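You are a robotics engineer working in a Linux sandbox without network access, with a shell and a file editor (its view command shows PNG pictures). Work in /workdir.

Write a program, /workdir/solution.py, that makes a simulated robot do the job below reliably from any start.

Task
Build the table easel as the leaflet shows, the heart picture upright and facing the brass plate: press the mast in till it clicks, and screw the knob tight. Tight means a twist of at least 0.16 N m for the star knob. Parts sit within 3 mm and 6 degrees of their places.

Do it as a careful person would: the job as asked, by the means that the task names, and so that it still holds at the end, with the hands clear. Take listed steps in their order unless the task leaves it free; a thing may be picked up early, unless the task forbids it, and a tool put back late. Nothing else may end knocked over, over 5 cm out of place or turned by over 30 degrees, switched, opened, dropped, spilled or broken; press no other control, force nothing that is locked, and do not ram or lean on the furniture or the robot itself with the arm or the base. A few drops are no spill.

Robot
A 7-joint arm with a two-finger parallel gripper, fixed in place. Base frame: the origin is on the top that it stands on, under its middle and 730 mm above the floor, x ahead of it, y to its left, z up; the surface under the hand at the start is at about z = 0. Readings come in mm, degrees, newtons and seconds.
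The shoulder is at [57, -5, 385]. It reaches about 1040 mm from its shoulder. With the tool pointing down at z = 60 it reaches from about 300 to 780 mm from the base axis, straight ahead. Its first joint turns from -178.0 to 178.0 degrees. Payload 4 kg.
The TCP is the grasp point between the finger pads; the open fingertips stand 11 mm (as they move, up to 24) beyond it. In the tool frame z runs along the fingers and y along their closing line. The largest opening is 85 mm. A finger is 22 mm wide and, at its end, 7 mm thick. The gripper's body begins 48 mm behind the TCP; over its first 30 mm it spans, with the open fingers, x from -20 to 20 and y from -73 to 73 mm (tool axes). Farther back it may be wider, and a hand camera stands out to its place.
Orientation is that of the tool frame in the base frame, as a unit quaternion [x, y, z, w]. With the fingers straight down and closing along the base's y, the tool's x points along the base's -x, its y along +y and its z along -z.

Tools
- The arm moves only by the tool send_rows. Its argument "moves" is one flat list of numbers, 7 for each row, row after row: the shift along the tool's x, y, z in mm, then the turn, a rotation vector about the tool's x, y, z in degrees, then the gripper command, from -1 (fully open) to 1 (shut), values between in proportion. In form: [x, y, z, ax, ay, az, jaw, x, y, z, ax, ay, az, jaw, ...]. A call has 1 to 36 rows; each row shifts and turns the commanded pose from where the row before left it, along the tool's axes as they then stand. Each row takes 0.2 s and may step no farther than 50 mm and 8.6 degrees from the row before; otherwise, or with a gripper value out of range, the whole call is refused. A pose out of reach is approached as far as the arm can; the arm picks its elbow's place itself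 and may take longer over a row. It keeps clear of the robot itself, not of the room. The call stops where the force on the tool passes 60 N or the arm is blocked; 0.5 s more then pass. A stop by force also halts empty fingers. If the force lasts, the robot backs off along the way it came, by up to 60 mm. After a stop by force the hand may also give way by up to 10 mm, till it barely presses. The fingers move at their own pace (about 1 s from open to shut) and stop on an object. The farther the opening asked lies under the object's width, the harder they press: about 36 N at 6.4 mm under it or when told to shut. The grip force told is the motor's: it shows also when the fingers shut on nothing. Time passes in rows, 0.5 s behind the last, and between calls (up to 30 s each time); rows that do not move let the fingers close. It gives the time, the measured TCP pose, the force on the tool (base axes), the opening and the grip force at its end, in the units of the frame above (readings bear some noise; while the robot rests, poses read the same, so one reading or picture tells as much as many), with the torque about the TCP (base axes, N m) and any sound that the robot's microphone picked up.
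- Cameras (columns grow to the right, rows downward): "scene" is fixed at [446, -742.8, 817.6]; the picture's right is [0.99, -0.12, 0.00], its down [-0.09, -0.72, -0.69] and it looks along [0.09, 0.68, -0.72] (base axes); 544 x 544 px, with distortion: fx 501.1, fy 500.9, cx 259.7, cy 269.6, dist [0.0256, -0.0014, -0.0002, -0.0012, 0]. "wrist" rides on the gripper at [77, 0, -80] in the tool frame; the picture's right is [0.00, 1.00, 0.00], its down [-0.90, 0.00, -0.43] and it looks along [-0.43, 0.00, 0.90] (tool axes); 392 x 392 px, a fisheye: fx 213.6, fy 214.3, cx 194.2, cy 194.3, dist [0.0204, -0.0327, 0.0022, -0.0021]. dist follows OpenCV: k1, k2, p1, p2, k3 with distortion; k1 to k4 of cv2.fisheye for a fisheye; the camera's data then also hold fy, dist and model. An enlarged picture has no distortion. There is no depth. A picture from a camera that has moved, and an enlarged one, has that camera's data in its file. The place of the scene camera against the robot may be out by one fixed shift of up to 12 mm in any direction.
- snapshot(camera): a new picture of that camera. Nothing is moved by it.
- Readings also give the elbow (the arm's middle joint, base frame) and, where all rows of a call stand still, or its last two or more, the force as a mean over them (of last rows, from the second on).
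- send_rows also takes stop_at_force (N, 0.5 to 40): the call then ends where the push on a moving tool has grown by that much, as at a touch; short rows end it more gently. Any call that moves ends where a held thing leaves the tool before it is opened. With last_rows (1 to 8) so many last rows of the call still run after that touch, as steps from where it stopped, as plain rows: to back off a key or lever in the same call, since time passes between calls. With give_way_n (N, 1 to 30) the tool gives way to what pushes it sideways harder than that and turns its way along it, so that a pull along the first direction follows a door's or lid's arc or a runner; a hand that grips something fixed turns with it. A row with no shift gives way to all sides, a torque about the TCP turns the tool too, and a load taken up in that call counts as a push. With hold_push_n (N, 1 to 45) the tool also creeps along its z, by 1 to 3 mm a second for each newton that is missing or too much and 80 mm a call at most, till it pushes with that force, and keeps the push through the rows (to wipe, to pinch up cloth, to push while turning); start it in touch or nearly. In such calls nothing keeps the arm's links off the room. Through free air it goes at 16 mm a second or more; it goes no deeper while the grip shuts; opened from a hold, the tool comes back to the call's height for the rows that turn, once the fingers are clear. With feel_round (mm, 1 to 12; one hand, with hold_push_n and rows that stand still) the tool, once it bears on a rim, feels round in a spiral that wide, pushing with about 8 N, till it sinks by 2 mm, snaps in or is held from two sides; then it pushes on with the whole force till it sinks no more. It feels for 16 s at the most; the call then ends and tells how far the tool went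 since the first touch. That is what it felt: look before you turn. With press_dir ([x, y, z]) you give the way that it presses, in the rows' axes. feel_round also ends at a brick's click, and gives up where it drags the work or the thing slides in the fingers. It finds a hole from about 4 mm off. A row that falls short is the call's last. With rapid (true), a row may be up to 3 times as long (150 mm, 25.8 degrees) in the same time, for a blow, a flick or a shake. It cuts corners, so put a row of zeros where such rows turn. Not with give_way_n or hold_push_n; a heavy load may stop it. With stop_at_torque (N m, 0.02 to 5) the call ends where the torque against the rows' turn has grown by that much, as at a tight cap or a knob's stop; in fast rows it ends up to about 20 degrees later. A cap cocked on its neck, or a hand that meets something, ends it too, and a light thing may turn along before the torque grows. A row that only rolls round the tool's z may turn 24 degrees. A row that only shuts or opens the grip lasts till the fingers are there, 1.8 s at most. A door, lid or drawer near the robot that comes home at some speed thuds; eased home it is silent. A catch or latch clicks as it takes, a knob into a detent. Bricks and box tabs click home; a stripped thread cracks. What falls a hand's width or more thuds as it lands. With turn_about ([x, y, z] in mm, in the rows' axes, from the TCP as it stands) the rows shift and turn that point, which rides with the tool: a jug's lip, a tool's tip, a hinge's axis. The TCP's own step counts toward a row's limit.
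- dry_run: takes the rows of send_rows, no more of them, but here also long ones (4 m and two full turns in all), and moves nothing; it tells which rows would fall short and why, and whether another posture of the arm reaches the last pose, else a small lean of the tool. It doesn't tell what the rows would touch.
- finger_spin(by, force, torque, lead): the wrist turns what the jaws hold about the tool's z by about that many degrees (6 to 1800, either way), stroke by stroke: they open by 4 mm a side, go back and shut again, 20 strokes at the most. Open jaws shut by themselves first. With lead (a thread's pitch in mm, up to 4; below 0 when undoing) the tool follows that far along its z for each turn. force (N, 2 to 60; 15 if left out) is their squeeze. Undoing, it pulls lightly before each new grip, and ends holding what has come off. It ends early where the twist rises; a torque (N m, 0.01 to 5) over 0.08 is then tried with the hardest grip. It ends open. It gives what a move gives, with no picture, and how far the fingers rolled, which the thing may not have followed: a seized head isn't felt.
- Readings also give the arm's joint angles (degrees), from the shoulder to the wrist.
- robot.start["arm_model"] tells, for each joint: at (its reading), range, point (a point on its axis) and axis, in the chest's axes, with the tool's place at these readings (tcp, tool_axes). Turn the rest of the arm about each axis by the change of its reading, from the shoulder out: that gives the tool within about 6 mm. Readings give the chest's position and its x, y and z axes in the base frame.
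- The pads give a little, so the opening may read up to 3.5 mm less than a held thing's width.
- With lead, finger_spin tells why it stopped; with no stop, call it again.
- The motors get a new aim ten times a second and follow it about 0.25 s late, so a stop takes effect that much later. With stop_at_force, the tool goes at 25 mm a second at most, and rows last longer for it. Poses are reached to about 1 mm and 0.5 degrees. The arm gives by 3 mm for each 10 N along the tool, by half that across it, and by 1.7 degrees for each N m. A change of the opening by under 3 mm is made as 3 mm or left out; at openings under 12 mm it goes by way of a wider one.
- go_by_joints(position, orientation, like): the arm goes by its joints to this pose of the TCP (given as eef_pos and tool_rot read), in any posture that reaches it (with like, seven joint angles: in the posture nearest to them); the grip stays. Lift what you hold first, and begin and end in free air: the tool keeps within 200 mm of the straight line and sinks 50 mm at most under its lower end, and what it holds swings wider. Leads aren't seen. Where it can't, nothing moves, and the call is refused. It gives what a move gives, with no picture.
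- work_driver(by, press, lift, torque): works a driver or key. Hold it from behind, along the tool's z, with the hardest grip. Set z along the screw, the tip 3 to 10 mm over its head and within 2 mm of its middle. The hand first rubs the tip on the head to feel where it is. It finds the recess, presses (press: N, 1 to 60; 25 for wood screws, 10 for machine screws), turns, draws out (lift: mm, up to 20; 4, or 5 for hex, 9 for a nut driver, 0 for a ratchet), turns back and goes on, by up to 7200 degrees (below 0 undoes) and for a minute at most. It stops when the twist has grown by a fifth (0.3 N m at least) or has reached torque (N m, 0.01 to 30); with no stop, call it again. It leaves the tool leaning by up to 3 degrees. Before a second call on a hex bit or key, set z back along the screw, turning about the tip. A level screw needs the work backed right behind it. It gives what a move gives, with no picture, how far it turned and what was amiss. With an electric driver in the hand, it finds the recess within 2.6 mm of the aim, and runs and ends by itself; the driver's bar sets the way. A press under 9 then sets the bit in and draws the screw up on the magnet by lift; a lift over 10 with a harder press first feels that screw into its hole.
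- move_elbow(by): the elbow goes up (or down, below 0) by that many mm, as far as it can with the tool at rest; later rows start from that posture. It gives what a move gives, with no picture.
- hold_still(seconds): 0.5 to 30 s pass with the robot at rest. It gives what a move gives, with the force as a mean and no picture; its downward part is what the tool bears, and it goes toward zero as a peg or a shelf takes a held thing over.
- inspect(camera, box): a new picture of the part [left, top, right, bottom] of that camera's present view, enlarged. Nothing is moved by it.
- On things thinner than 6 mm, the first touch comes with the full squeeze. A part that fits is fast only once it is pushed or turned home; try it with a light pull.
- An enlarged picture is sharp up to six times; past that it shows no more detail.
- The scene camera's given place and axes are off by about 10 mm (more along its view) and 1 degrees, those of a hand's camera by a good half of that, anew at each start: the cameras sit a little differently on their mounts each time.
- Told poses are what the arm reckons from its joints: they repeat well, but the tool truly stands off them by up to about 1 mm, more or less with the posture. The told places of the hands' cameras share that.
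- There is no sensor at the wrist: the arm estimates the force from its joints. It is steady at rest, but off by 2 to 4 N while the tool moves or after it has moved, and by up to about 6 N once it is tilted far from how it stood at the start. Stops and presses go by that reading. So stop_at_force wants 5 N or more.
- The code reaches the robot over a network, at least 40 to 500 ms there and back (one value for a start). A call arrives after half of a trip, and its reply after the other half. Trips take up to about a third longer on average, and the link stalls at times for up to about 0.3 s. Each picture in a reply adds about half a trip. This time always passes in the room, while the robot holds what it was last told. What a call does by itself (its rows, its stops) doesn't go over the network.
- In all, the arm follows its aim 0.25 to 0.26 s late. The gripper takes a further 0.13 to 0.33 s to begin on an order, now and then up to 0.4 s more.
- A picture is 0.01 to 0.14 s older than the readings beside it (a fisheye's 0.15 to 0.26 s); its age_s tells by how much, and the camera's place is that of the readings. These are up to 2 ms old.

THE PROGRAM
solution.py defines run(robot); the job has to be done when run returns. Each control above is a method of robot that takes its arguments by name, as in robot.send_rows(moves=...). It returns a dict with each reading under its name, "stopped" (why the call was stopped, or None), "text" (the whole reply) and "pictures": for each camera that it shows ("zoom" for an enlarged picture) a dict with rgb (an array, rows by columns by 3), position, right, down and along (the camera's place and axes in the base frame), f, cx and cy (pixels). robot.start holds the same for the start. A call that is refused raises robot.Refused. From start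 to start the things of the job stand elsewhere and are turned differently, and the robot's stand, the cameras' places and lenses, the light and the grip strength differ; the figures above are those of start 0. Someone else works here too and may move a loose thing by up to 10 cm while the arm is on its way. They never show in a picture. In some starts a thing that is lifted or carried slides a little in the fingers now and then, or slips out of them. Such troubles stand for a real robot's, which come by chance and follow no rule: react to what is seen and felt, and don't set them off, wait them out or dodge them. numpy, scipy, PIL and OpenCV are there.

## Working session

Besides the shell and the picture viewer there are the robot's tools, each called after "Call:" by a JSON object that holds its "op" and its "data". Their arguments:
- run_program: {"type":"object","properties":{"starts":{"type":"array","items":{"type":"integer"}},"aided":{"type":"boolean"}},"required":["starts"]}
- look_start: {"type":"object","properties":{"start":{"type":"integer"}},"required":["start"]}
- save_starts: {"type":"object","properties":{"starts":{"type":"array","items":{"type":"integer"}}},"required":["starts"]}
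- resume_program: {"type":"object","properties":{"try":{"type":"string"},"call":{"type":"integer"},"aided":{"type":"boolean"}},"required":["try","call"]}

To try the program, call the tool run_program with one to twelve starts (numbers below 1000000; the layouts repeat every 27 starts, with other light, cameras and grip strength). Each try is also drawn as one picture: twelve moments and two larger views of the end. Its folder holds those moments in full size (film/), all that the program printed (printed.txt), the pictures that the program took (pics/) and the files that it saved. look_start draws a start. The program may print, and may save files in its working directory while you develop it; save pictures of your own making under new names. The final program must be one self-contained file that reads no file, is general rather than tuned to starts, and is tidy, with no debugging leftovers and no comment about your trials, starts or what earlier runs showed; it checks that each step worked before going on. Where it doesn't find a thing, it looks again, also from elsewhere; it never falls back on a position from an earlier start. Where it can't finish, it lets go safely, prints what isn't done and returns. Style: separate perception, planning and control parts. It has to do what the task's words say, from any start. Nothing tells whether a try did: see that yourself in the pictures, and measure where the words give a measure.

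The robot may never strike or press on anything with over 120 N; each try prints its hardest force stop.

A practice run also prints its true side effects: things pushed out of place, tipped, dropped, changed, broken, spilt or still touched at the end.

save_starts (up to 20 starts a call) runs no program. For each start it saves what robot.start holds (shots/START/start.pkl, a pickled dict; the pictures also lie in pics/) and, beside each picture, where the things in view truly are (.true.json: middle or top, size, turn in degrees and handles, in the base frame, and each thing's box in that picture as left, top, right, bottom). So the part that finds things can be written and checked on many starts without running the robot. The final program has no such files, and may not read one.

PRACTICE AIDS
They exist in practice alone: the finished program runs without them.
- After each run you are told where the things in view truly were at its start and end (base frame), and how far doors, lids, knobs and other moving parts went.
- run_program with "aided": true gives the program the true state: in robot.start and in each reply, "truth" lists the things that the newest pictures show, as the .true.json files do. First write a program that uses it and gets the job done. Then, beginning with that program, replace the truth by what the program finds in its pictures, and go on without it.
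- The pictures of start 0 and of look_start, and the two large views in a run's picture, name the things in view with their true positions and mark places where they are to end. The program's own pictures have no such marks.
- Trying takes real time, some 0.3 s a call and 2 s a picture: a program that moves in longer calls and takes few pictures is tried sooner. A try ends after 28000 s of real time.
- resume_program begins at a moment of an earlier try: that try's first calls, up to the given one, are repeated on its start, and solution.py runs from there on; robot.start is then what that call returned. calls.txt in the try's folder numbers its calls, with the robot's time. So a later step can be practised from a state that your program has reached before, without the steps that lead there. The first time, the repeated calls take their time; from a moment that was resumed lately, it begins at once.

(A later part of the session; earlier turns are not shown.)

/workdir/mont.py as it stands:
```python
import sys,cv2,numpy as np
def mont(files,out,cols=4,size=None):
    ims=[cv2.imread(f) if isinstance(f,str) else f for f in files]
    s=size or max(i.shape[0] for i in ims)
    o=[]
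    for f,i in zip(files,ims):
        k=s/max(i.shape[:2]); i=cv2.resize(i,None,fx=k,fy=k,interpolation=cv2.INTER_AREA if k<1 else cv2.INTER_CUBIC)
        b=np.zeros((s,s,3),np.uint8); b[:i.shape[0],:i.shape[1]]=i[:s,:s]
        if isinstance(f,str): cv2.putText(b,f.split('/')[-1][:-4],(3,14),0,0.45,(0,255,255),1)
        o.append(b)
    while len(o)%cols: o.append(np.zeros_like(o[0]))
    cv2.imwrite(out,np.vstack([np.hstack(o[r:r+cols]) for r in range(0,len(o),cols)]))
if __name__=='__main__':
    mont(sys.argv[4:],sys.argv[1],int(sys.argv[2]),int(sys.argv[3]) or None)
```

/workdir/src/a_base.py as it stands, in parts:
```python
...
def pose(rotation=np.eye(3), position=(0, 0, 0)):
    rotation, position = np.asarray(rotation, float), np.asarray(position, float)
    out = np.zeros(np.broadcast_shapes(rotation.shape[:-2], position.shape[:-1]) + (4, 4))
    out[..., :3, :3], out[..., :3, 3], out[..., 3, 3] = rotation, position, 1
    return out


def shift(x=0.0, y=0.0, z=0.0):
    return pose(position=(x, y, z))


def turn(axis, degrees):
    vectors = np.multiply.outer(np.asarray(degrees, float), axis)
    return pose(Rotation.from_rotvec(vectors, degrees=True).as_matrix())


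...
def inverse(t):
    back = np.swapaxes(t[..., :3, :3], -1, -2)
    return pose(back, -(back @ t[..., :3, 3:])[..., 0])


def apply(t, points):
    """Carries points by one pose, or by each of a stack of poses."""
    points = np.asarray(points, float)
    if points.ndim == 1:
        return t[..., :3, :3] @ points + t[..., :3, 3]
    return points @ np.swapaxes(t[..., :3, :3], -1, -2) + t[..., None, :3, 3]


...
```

View /workdir/v/a.png

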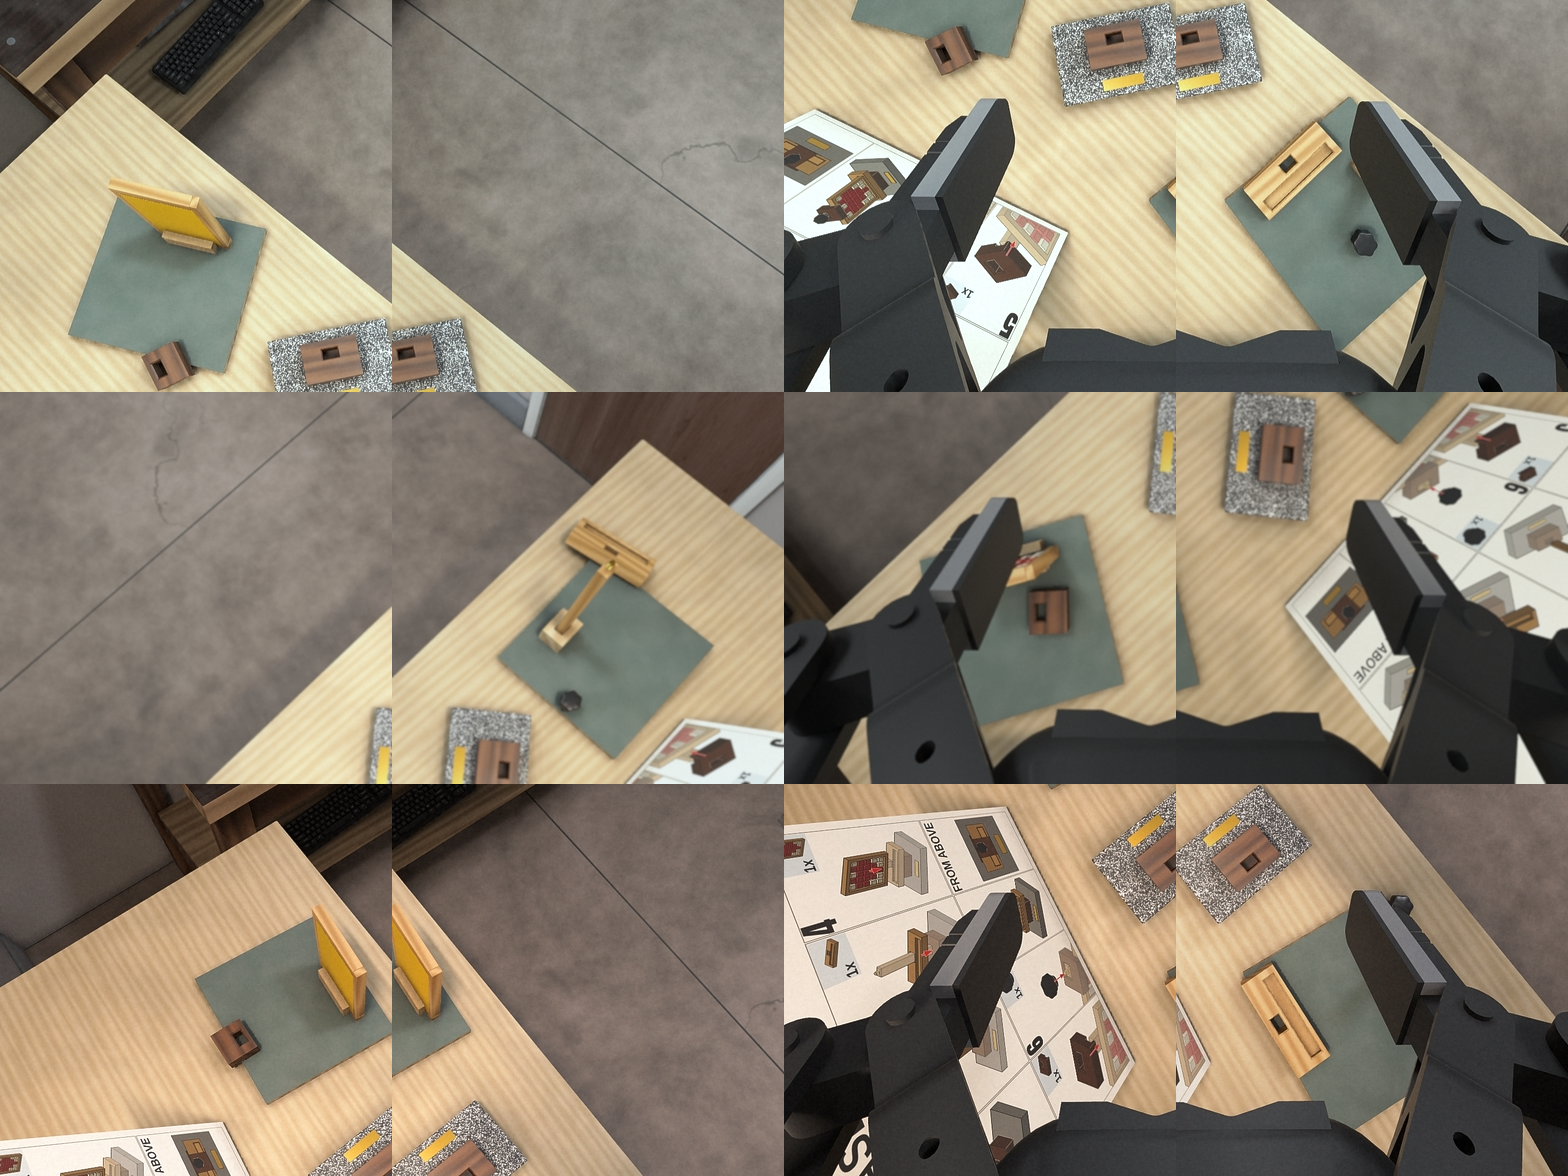

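View /workdir/start0/pics/000_scene.png

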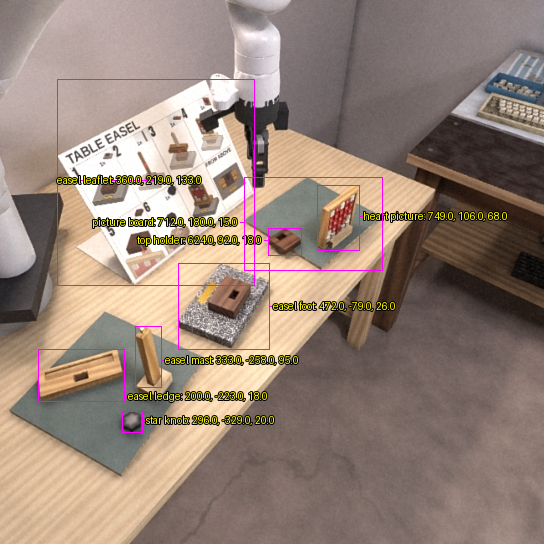

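```bash
cd /workdir; cat > lay.py <<'E'
import json,glob,numpy as np
def layout(s):
    th={}
    for f in glob.glob(f'shots/{s}/pics/*.true.json'):
        j=json.load(open(f)); j=j if isinstance(j,list) else j.get('things',j)
        for t in j: th[t['name']]=t
    return th
if __name__=='__main__':
  for s in range(27):
    th=layout(s); o=f'{s:2d} '
    for n in ['easel foot','easel leaflet','mast board','picture board','easel mast','easel ledge','heart picture','top holder','star knob']:
        if n in th:
            c=th[n]['centre']; o+=f"{n.split()[-1][:3]}({c[0]:.0f},{c[1]:.0f},{th[n]['yaw']:.0f}"+(f",t{th[n]['tilt']}" if th[n]['tilt'] else '')+") "
        else: o+='-- '
    print(o)
E
python3 lay.py; ls shots/3/pics; python3 mont.py v/a.png 3 544 shots/{3,5,9,13,21,24}/pics/000_scene.png
```

```text
 0 foo(472,-79,-122) lea(360,219,45) -- boa(712,180,40) mas(333,-258,55) led(200,-223,-166) pic(749,106,40) hol(624,92,37) kno(296,-329,1) 
 1 foo(545,129,71) -- boa(358,-114,57) -- mas(437,-130,57) led(403,-26,-165) pic(804,205,43) hol(666,300,66) kno(383,-231,-169) 
 2 foo(515,-12,-83) -- boa(262,-207,33) -- mas(328,-253,33) led(339,-138,-54) pic(748,192,71) hol(542,235,21,t11) kno(235,-224,-70) 
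 3 foo(457,407,3) lea(503,51,-175) -- boa(187,318,-178) mas(723,420,-171) led(680,267,14) pic(204,399,-178) hol(179,324,134) kno(683,358,-3) 
 4 foo(499,-12,-161) lea(324,287,28) -- boa(688,189,35) mas(329,-226,61) led(190,-245,-109) pic(717,112,35) hol(711,202,9) kno(193,-96,15) 
 5 foo(586,78,162) lea(392,254,39) -- -- mas(492,-140,53) led(373,-251,-36,t17) pic(863,217,35) hol(687,299,11) kno(544,-142,-168) 
 6 foo(560,8,-97) lea(312,271,60) -- boa(742,248,56) mas(413,-187,75) led(275,-209,17) pic(797,187,56) hol(711,208,28) kno(324,-322,77) 
 7 foo(501,33,138) lea(311,234,38) -- -- mas(376,-210,38) led(283,-62,42) pic(782,136,40) hol(661,287,-137) kno(461,-213,7) 
 8 foo(627,44,165) lea(414,349,53) boa(406,-133,54) -- mas(484,-153,54) led(416,-53,166) pic(836,202,37) hol(748,235,173) kno(438,-201,27) 
 9 foo(452,42,8) -- boa(244,-185,39) -- mas(314,-225,39) led(205,-65,-134) pic(707,196,56) hol(593,133,81,t12) kno(378,-88,-159) 
10 foo(542,-3,118) lea(306,255,52) -- -- mas(354,-185,47) led(209,-120,-41) pic(766,149,19) hol(805,234,-18) kno(425,-144,-41) 
11 foo(576,127,-145) -- boa(342,-62,42) -- mas(414,-97,42) led(291,-17,-96) pic(822,214,43) hol(635,330,-135,t14) kno(337,-175,77) 
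12 foo(565,16,-178) lea(276,232,36) -- boa(766,274,48) mas(382,-206,30) led(388,-90,-176) pic(813,205,48) hol(577,257,137,t11) kno(450,-216,128) 
13 foo(628,83,-176) -- boa(406,-145,54) -- mas(485,-164,54) led(412,-61,-27) pic(869,210,46) hol(721,237,-21) kno(370,-133,-180) 
14 foo(475,46,-110) lea(272,269,39) -- boa(714,231,56) mas(304,-205,35) led(206,-164,24) pic(769,169,56) hol(560,244,171,t10) kno(247,-241,-54) 
15 foo(361,311,-18) -- -- boa(54,396,-179) mas(648,419,161) led(560,260,-47) pic(73,476,-179) hol(29,397,-139) kno(767,333,-121) 
16 foo(370,452,100) -- boa(344,162,84) -- mas(422,184,84) led(288,139,-105) pic(457,693,79) hol(315,605,173,t11) kno(404,270,43) 
17 foo(448,115,118) lea(265,366,58) -- boa(684,296,70) mas(348,-169,50) led(363,-64,156) pic(752,250,70) hol(692,253,137) kno(184,-161,-133) 
18 foo(476,-5,-95) lea(318,221,42) -- boa(696,182,62) mas(361,-258,62) led(317,-344,-120) pic(757,127,62) hol(642,85,179) kno(416,-220,-172) 
19 foo(498,10,-128) lea(352,-237,128) boa(704,-193,123) -- mas(751,-127,123) led(652,-161,-128) pic(432,253,132) hol(315,182,14) kno(829,-186,-34) 
20 foo(519,85,-92) lea(257,271,46) -- boa(703,276,49) mas(339,-173,47) led(206,-86,155) pic(750,209,49) hol(657,332,-158) kno(310,-297,-81) 
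21 foo(525,65,128) -- boa(292,-110,38) -- mas(362,-150,38) led(370,-4,-32,t11) pic(737,237,38) hol(676,149,123) kno(342,-265,-138) 
22 foo(505,-79,174) lea(369,-313,135) boa(695,-275,137) -- mas(725,-200,137) led(864,-291,54,t17) pic(350,179,105) hol(286,131,3) kno(610,-208,-166) 
23 foo(456,22,130) -- boa(302,-210,39) -- mas(372,-250,39) led(314,-67,-107) pic(714,79,39) hol(607,144,-70) kno(204,-246,-164) 
24 foo(527,-15,-166) lea(274,-219,127) -- boa(314,251,140) mas(751,-163,130) led(708,-251,-59) pic(381,299,140) hol(380,147,160) kno(844,-229,-71) 
25 foo(521,-38,54) -- boa(280,-242,43) -- mas(354,-276,43) led(322,-169,82) pic(727,143,58) hol(698,28,-26,t10) kno(482,-193,-13) 
26 foo(610,25,98) lea(468,352,36) boa(363,-129,52) boa(758,253,39) mas(441,-152,52) led(377,-181,133) pic(793,178,39) hol(708,265,-125) kno(336,1,172) 
000_scene.json
000_scene.png
000_scene.true.json
000_wrist.json
000_wrist.png
000_wrist.true.json
```

View /workdir/v/a.png

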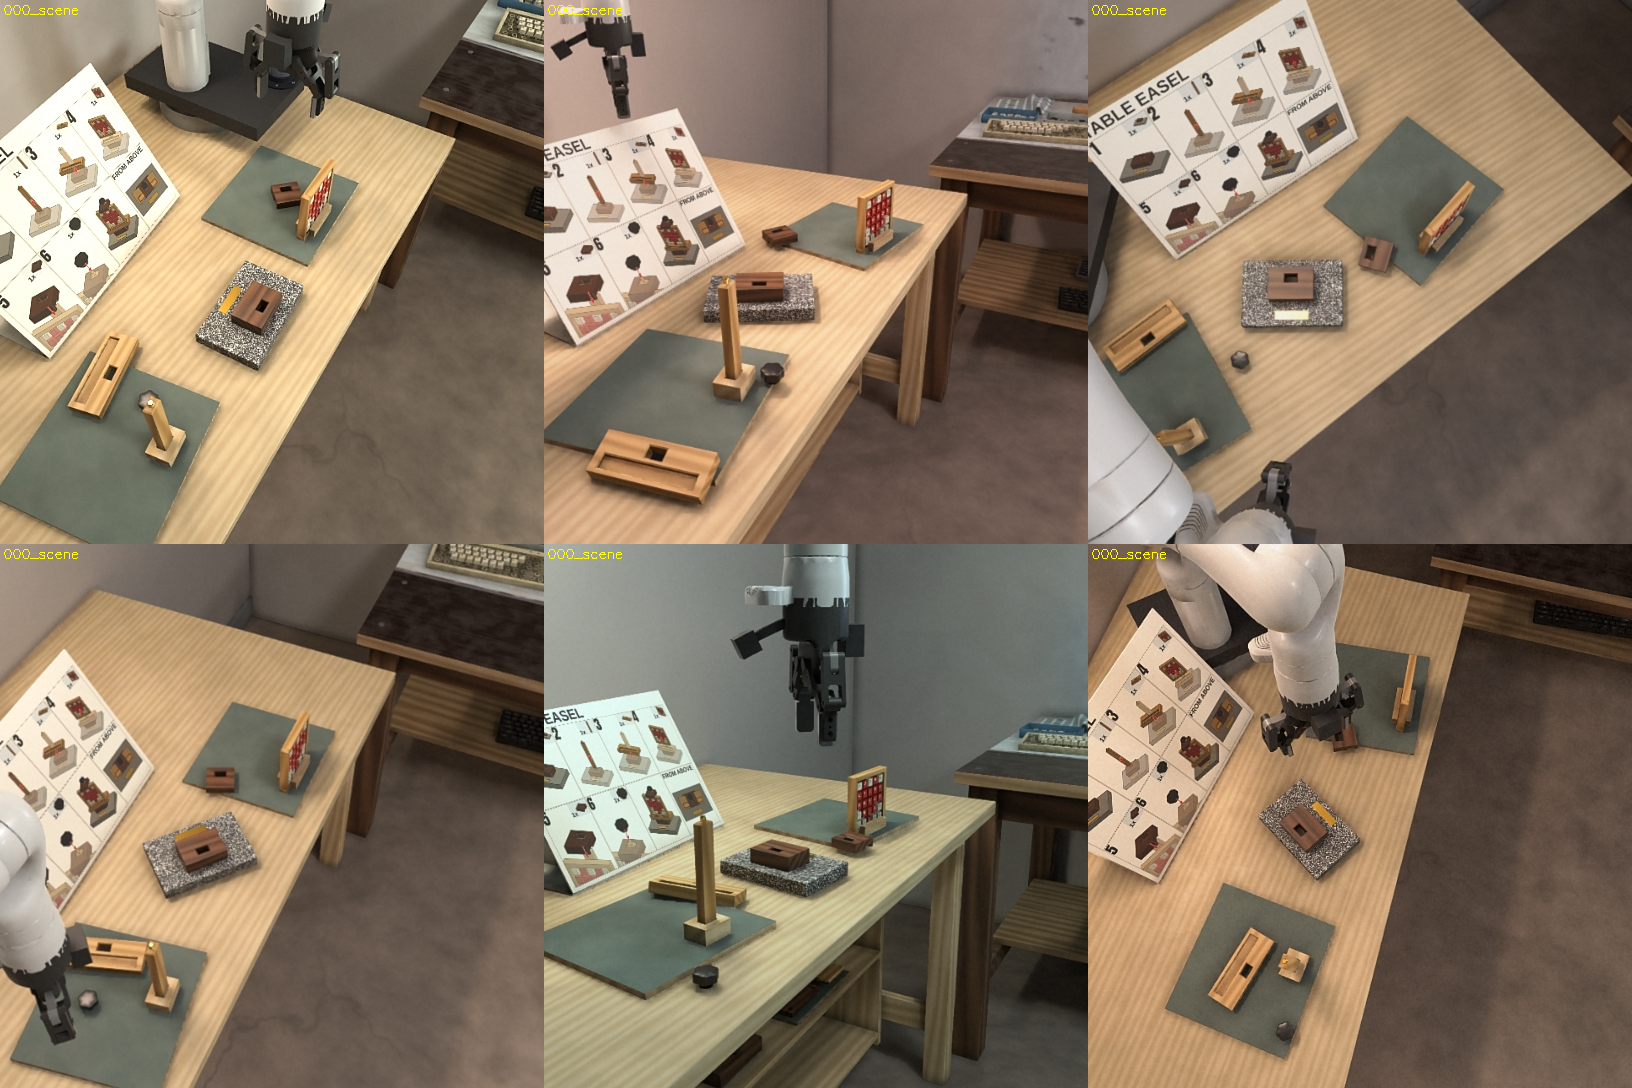

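```bash
cd /workdir; cat > t.py <<'E'
exec(open('src/a_base.py').read())
import pickle
from lay import layout
from mont import mont
np.set_printoptions(precision=0,suppress=True)
def cam(s):
    c=pickle.load(open(f'shots/{s}/start.pkl','rb'))['pictures']['scene']; return c,pose(np.c_[c['right'],c['down'],c['along']],c['position'])
def back(s,u,z):
    c,T=cam(s); d=T[:3,:3]@[(u[0]-c['cx'])/c['f'],(u[1]-c['cy'])/c['f'],1]; return T[:3,3]+d*(z-T[2,3])/d[2]
for u in [(160,36),(125,78),(258,124),(304,78)]: print(back(3,u,100))
print(back(3,(258,140),80),back(3,(258,140),70), back(3,(190,132),0))
for s,us in ((3,[((51,357),0),((180,197),0),((91,63),265)]),(9,[((93,257),0),((269,140),0)]),(5,[((42,345),0),((201,243),0),((133,109),265)]),(24,[((72,337),0),((165,167),0),((66,65),265)])):
    t=layout(s).get('easel leaflet')
    if t:
        T=shift(*t['centre'][:2],0)@turn(Z,t['yaw'])
        print(s,[apply(inverse(T),back(s,u,z)) for u,z in us])
ims=[]
for s in range(40):
    c,T=cam(s); p=apply(inverse(T),np.array([0,0,100.])); u=c['f']*p[:2]/p[2]+[c['cx'],c['cy']]
    if (u>-40).all() and (u<584).all():
        im=cv2.copyMakeBorder(c['rgb'][:,:,::-1],200,200,200,200,0); u=u.astype(int)+200
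        ims.append((255*(im[u[1]-150:u[1]+150,u[0]-150:u[0]+150]/255)**.6).astype('u1')); print(s,end=' ')
mont(ims[:15],'v/a.png',5,320)
E
python3 t.py
```

```text
[ -64. -155.  100.]
[ 114. -122.  100.]
[104. 217. 100.]
[-86. 227. 100.]
[127. 230.  80.] [117. 224.  70.] [100.  32.   0.]
3 [array([-203.,  -87.,    0.]), array([213., -99.,  -0.]), array([223.,  54., 265.])]
5 [array([-218., -128.,   -0.]), array([ 178., -120.,    0.]), array([112., -38., 265.])]
24 [array([-213., -110.,    0.]), array([ 200., -110.,    0.]), array([197.,  30., 265.])]
0 2 3 4 6 15 18 19 20 22 24 25 27 29 30 33 36 37 
```

View /workdir/v/a.png

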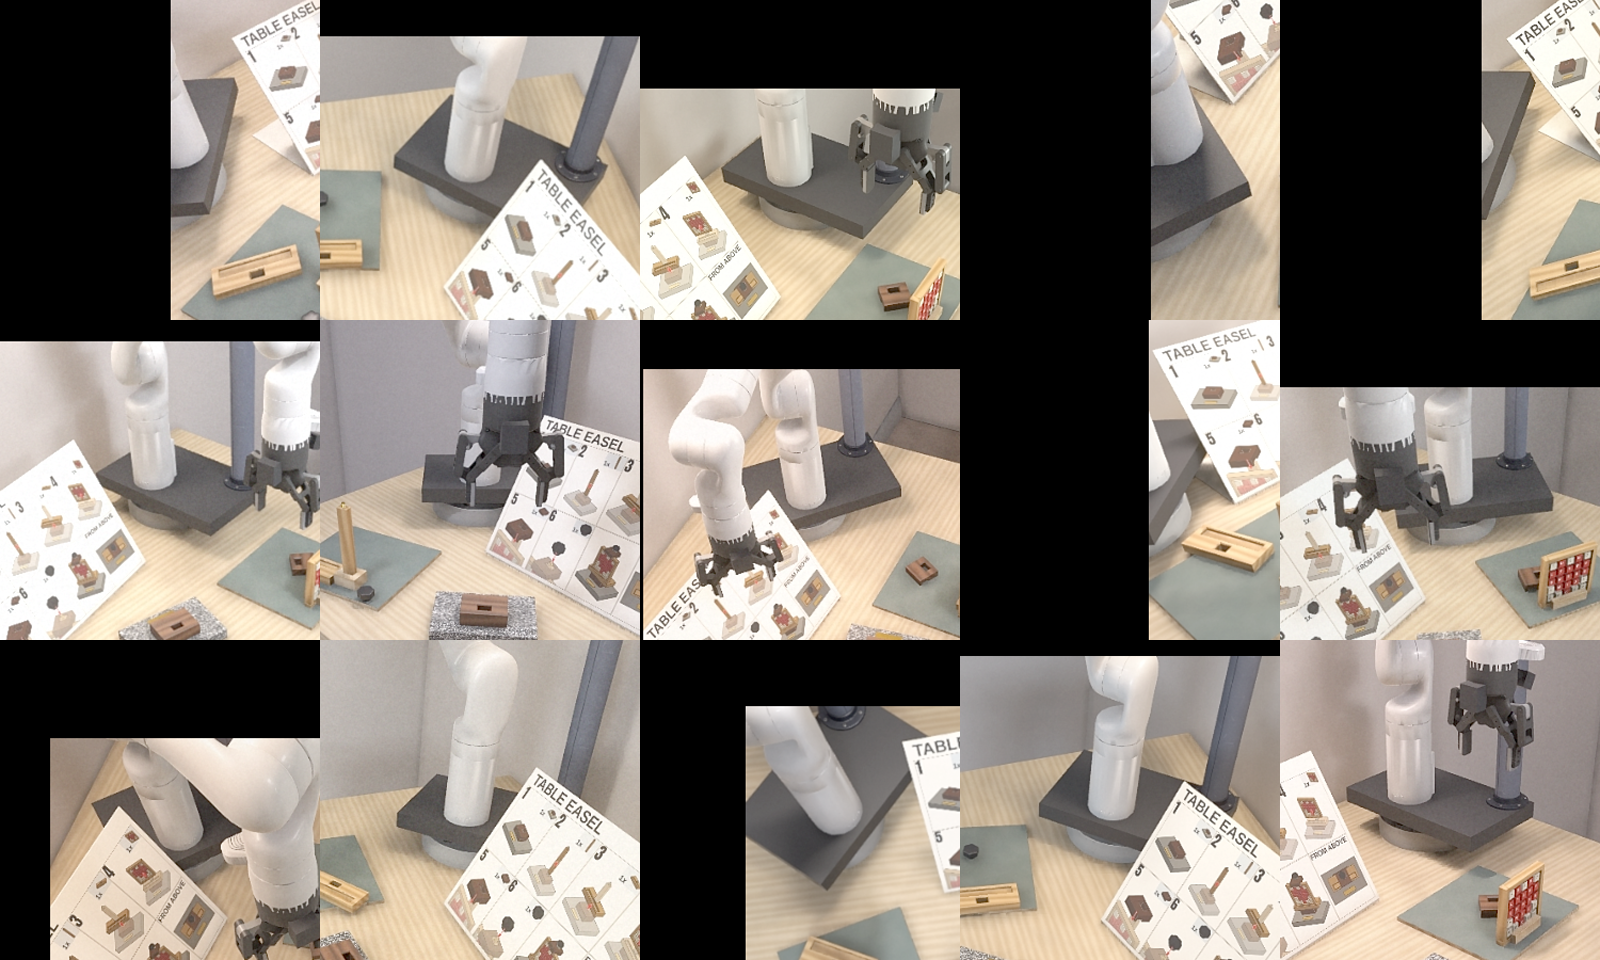

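```bash
cd /workdir; cat > t2.py <<'E'
exec(open('t.py').read().split('for u in')[0])
def crop(s,x,y):
    c,T=cam(s); p=apply(inverse(T),np.array([0,0,100.])); u=(c['f']*p[:2]/p[2]+[c['cx'],c['cy']]).astype(int)
    return u-150+np.array([x%320,y%320])*300/320
for s,pts in ((2,[(577,168),(394,153),(443,96),(608,165)]),(3,[(888,176),(722,170),(863,223)]),(15,[(238,483),(211,520),(97,465)]),(19,[(853,446),(900,481),(885,445)]),(22,[(1515,460),(1553,497),(1397,512)]),(30,[(1507,803),(1347,789),(1470,828),(1533,808)])):
    print(s,[back(s,crop(s,*p),100)[:2] for p in pts])
E
python3 t2.py; python3 -c "
import pickle,numpy as np
np.set_printoptions(precision=1,suppress=True,linewidth=150)
for s in (0,3,9,13,20,33):
    d=pickle.load(open(f'/workdir/shots/{s}/start.pkl','rb')); print(s,d['eef_pos'],d['tool_rot'],d['chest position'])
print(d['arm_model']['range']); print({k:v for k,v in d['pictures']['wrist'].items() if k!='rgb'})
print(np.array([pickle.load(open(f'/workdir/shots/{s}/start.pkl','rb'))['eef_pos'] for s in range(27)]).T)
"; python3 mont.py v/a.png 4 392 $(ls runs/006_start0/pics/*zoom*.png | sed -n '9p;15p;21p;22p;28p;33p;38p;40p')
```

```text
2 [array([-87., 163.]), array([  78., -149.]), array([-119., -155.]), array([-128.,  209.])]
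3 [array([-46., 188.]), array([ 110., -126.]), array([111., 219.])]
15 [array([-104.,  151.]), array([ 53., 198.]), array([  43., -166.])]
19 [array([-62., 160.]), array([100., 217.]), array([-33., 234.])]
22 [array([-57., 190.]), array([123., 233.]), array([ 112., -111.])]
30 [array([-84., 115.]), array([  89., -200.]), array([ 61., 132.]), array([-100.,  172.])]
0 [543.0, 23.7, 275.1] [0.0, 1.0, 0.0, 0.0] [0.0, 0.1, 384.5]
3 [262.8, 354.0, 318.2] [0.0, 1.0, 0.0, 0.0] [-0.1, -0.1, 384.7]
9 [512.4, -296.5, 286.8] [0.0, 1.0, 0.0, 0.0] [0.0, -0.1, 384.7]
13 [355.8, -262.4, 298.9] [-0.001, 1.0, 0.0, 0.0] [0.0, 0.0, 384.8]
20 [487.8, 239.6, 362.5] [0.0, 1.0, 0.0, 0.001] [-0.1, 0.1, 384.8]
33 [390.4, 378.8, 256.9] [0.0, 1.0, 0.001, 0.0] [-0.0, -0.2, 384.7]
[[-175.0, 175.0], [-126.0, 126.0], [-175.0, 175.0], [2.0, 145.0], [-175.0, 175.0], [-117.0, 117.0], [-175.0, 175.0]]
{'position': array([313.5, 379.7, 338.2]), 'right': array([-0.,  1.,  0.]), 'down': array([0.9, 0. , 0.4]), 'along': array([ 0.4,  0. , -0.9]), 'f': 213.6, 'cx': 194.2, 'cy': 194.3, 'fy': 214.3, 'dist': array([ 0., -0.,  0., -0.]), 'model': 'fisheye', 'age_s': 0.183}
[[ 543.   453.9  498.4  262.8  470.6  417.1  416.8  446.6  444.8  512.4  445.2  440.9  497.4  355.8  483.5  239.4  438.5  413.1  543.4  465.6  487.8
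   485.5  540.5  367.2  503.5  408.3  445.7]
 [  23.7 -177.7 -253.5  354.   272.   349.1  197.   125.   156.1 -296.5  102.6 -317.3  220.5 -262.4  247.8  477.6  212.4  225.9   11.4 -232.8  239.6
  -244.6 -142.1 -400.3   36.3 -359.   180.7]
 [ 275.1  362.4  310.6  318.2  338.4  293.9  299.8  346.7  291.5  286.8  362.8  342.5  260.1  298.9  352.3  301.3  347.8  252.5  276.2  346.8  362.5
   303.9  322.7  253.9  343.4  259.8  312.9]]
```

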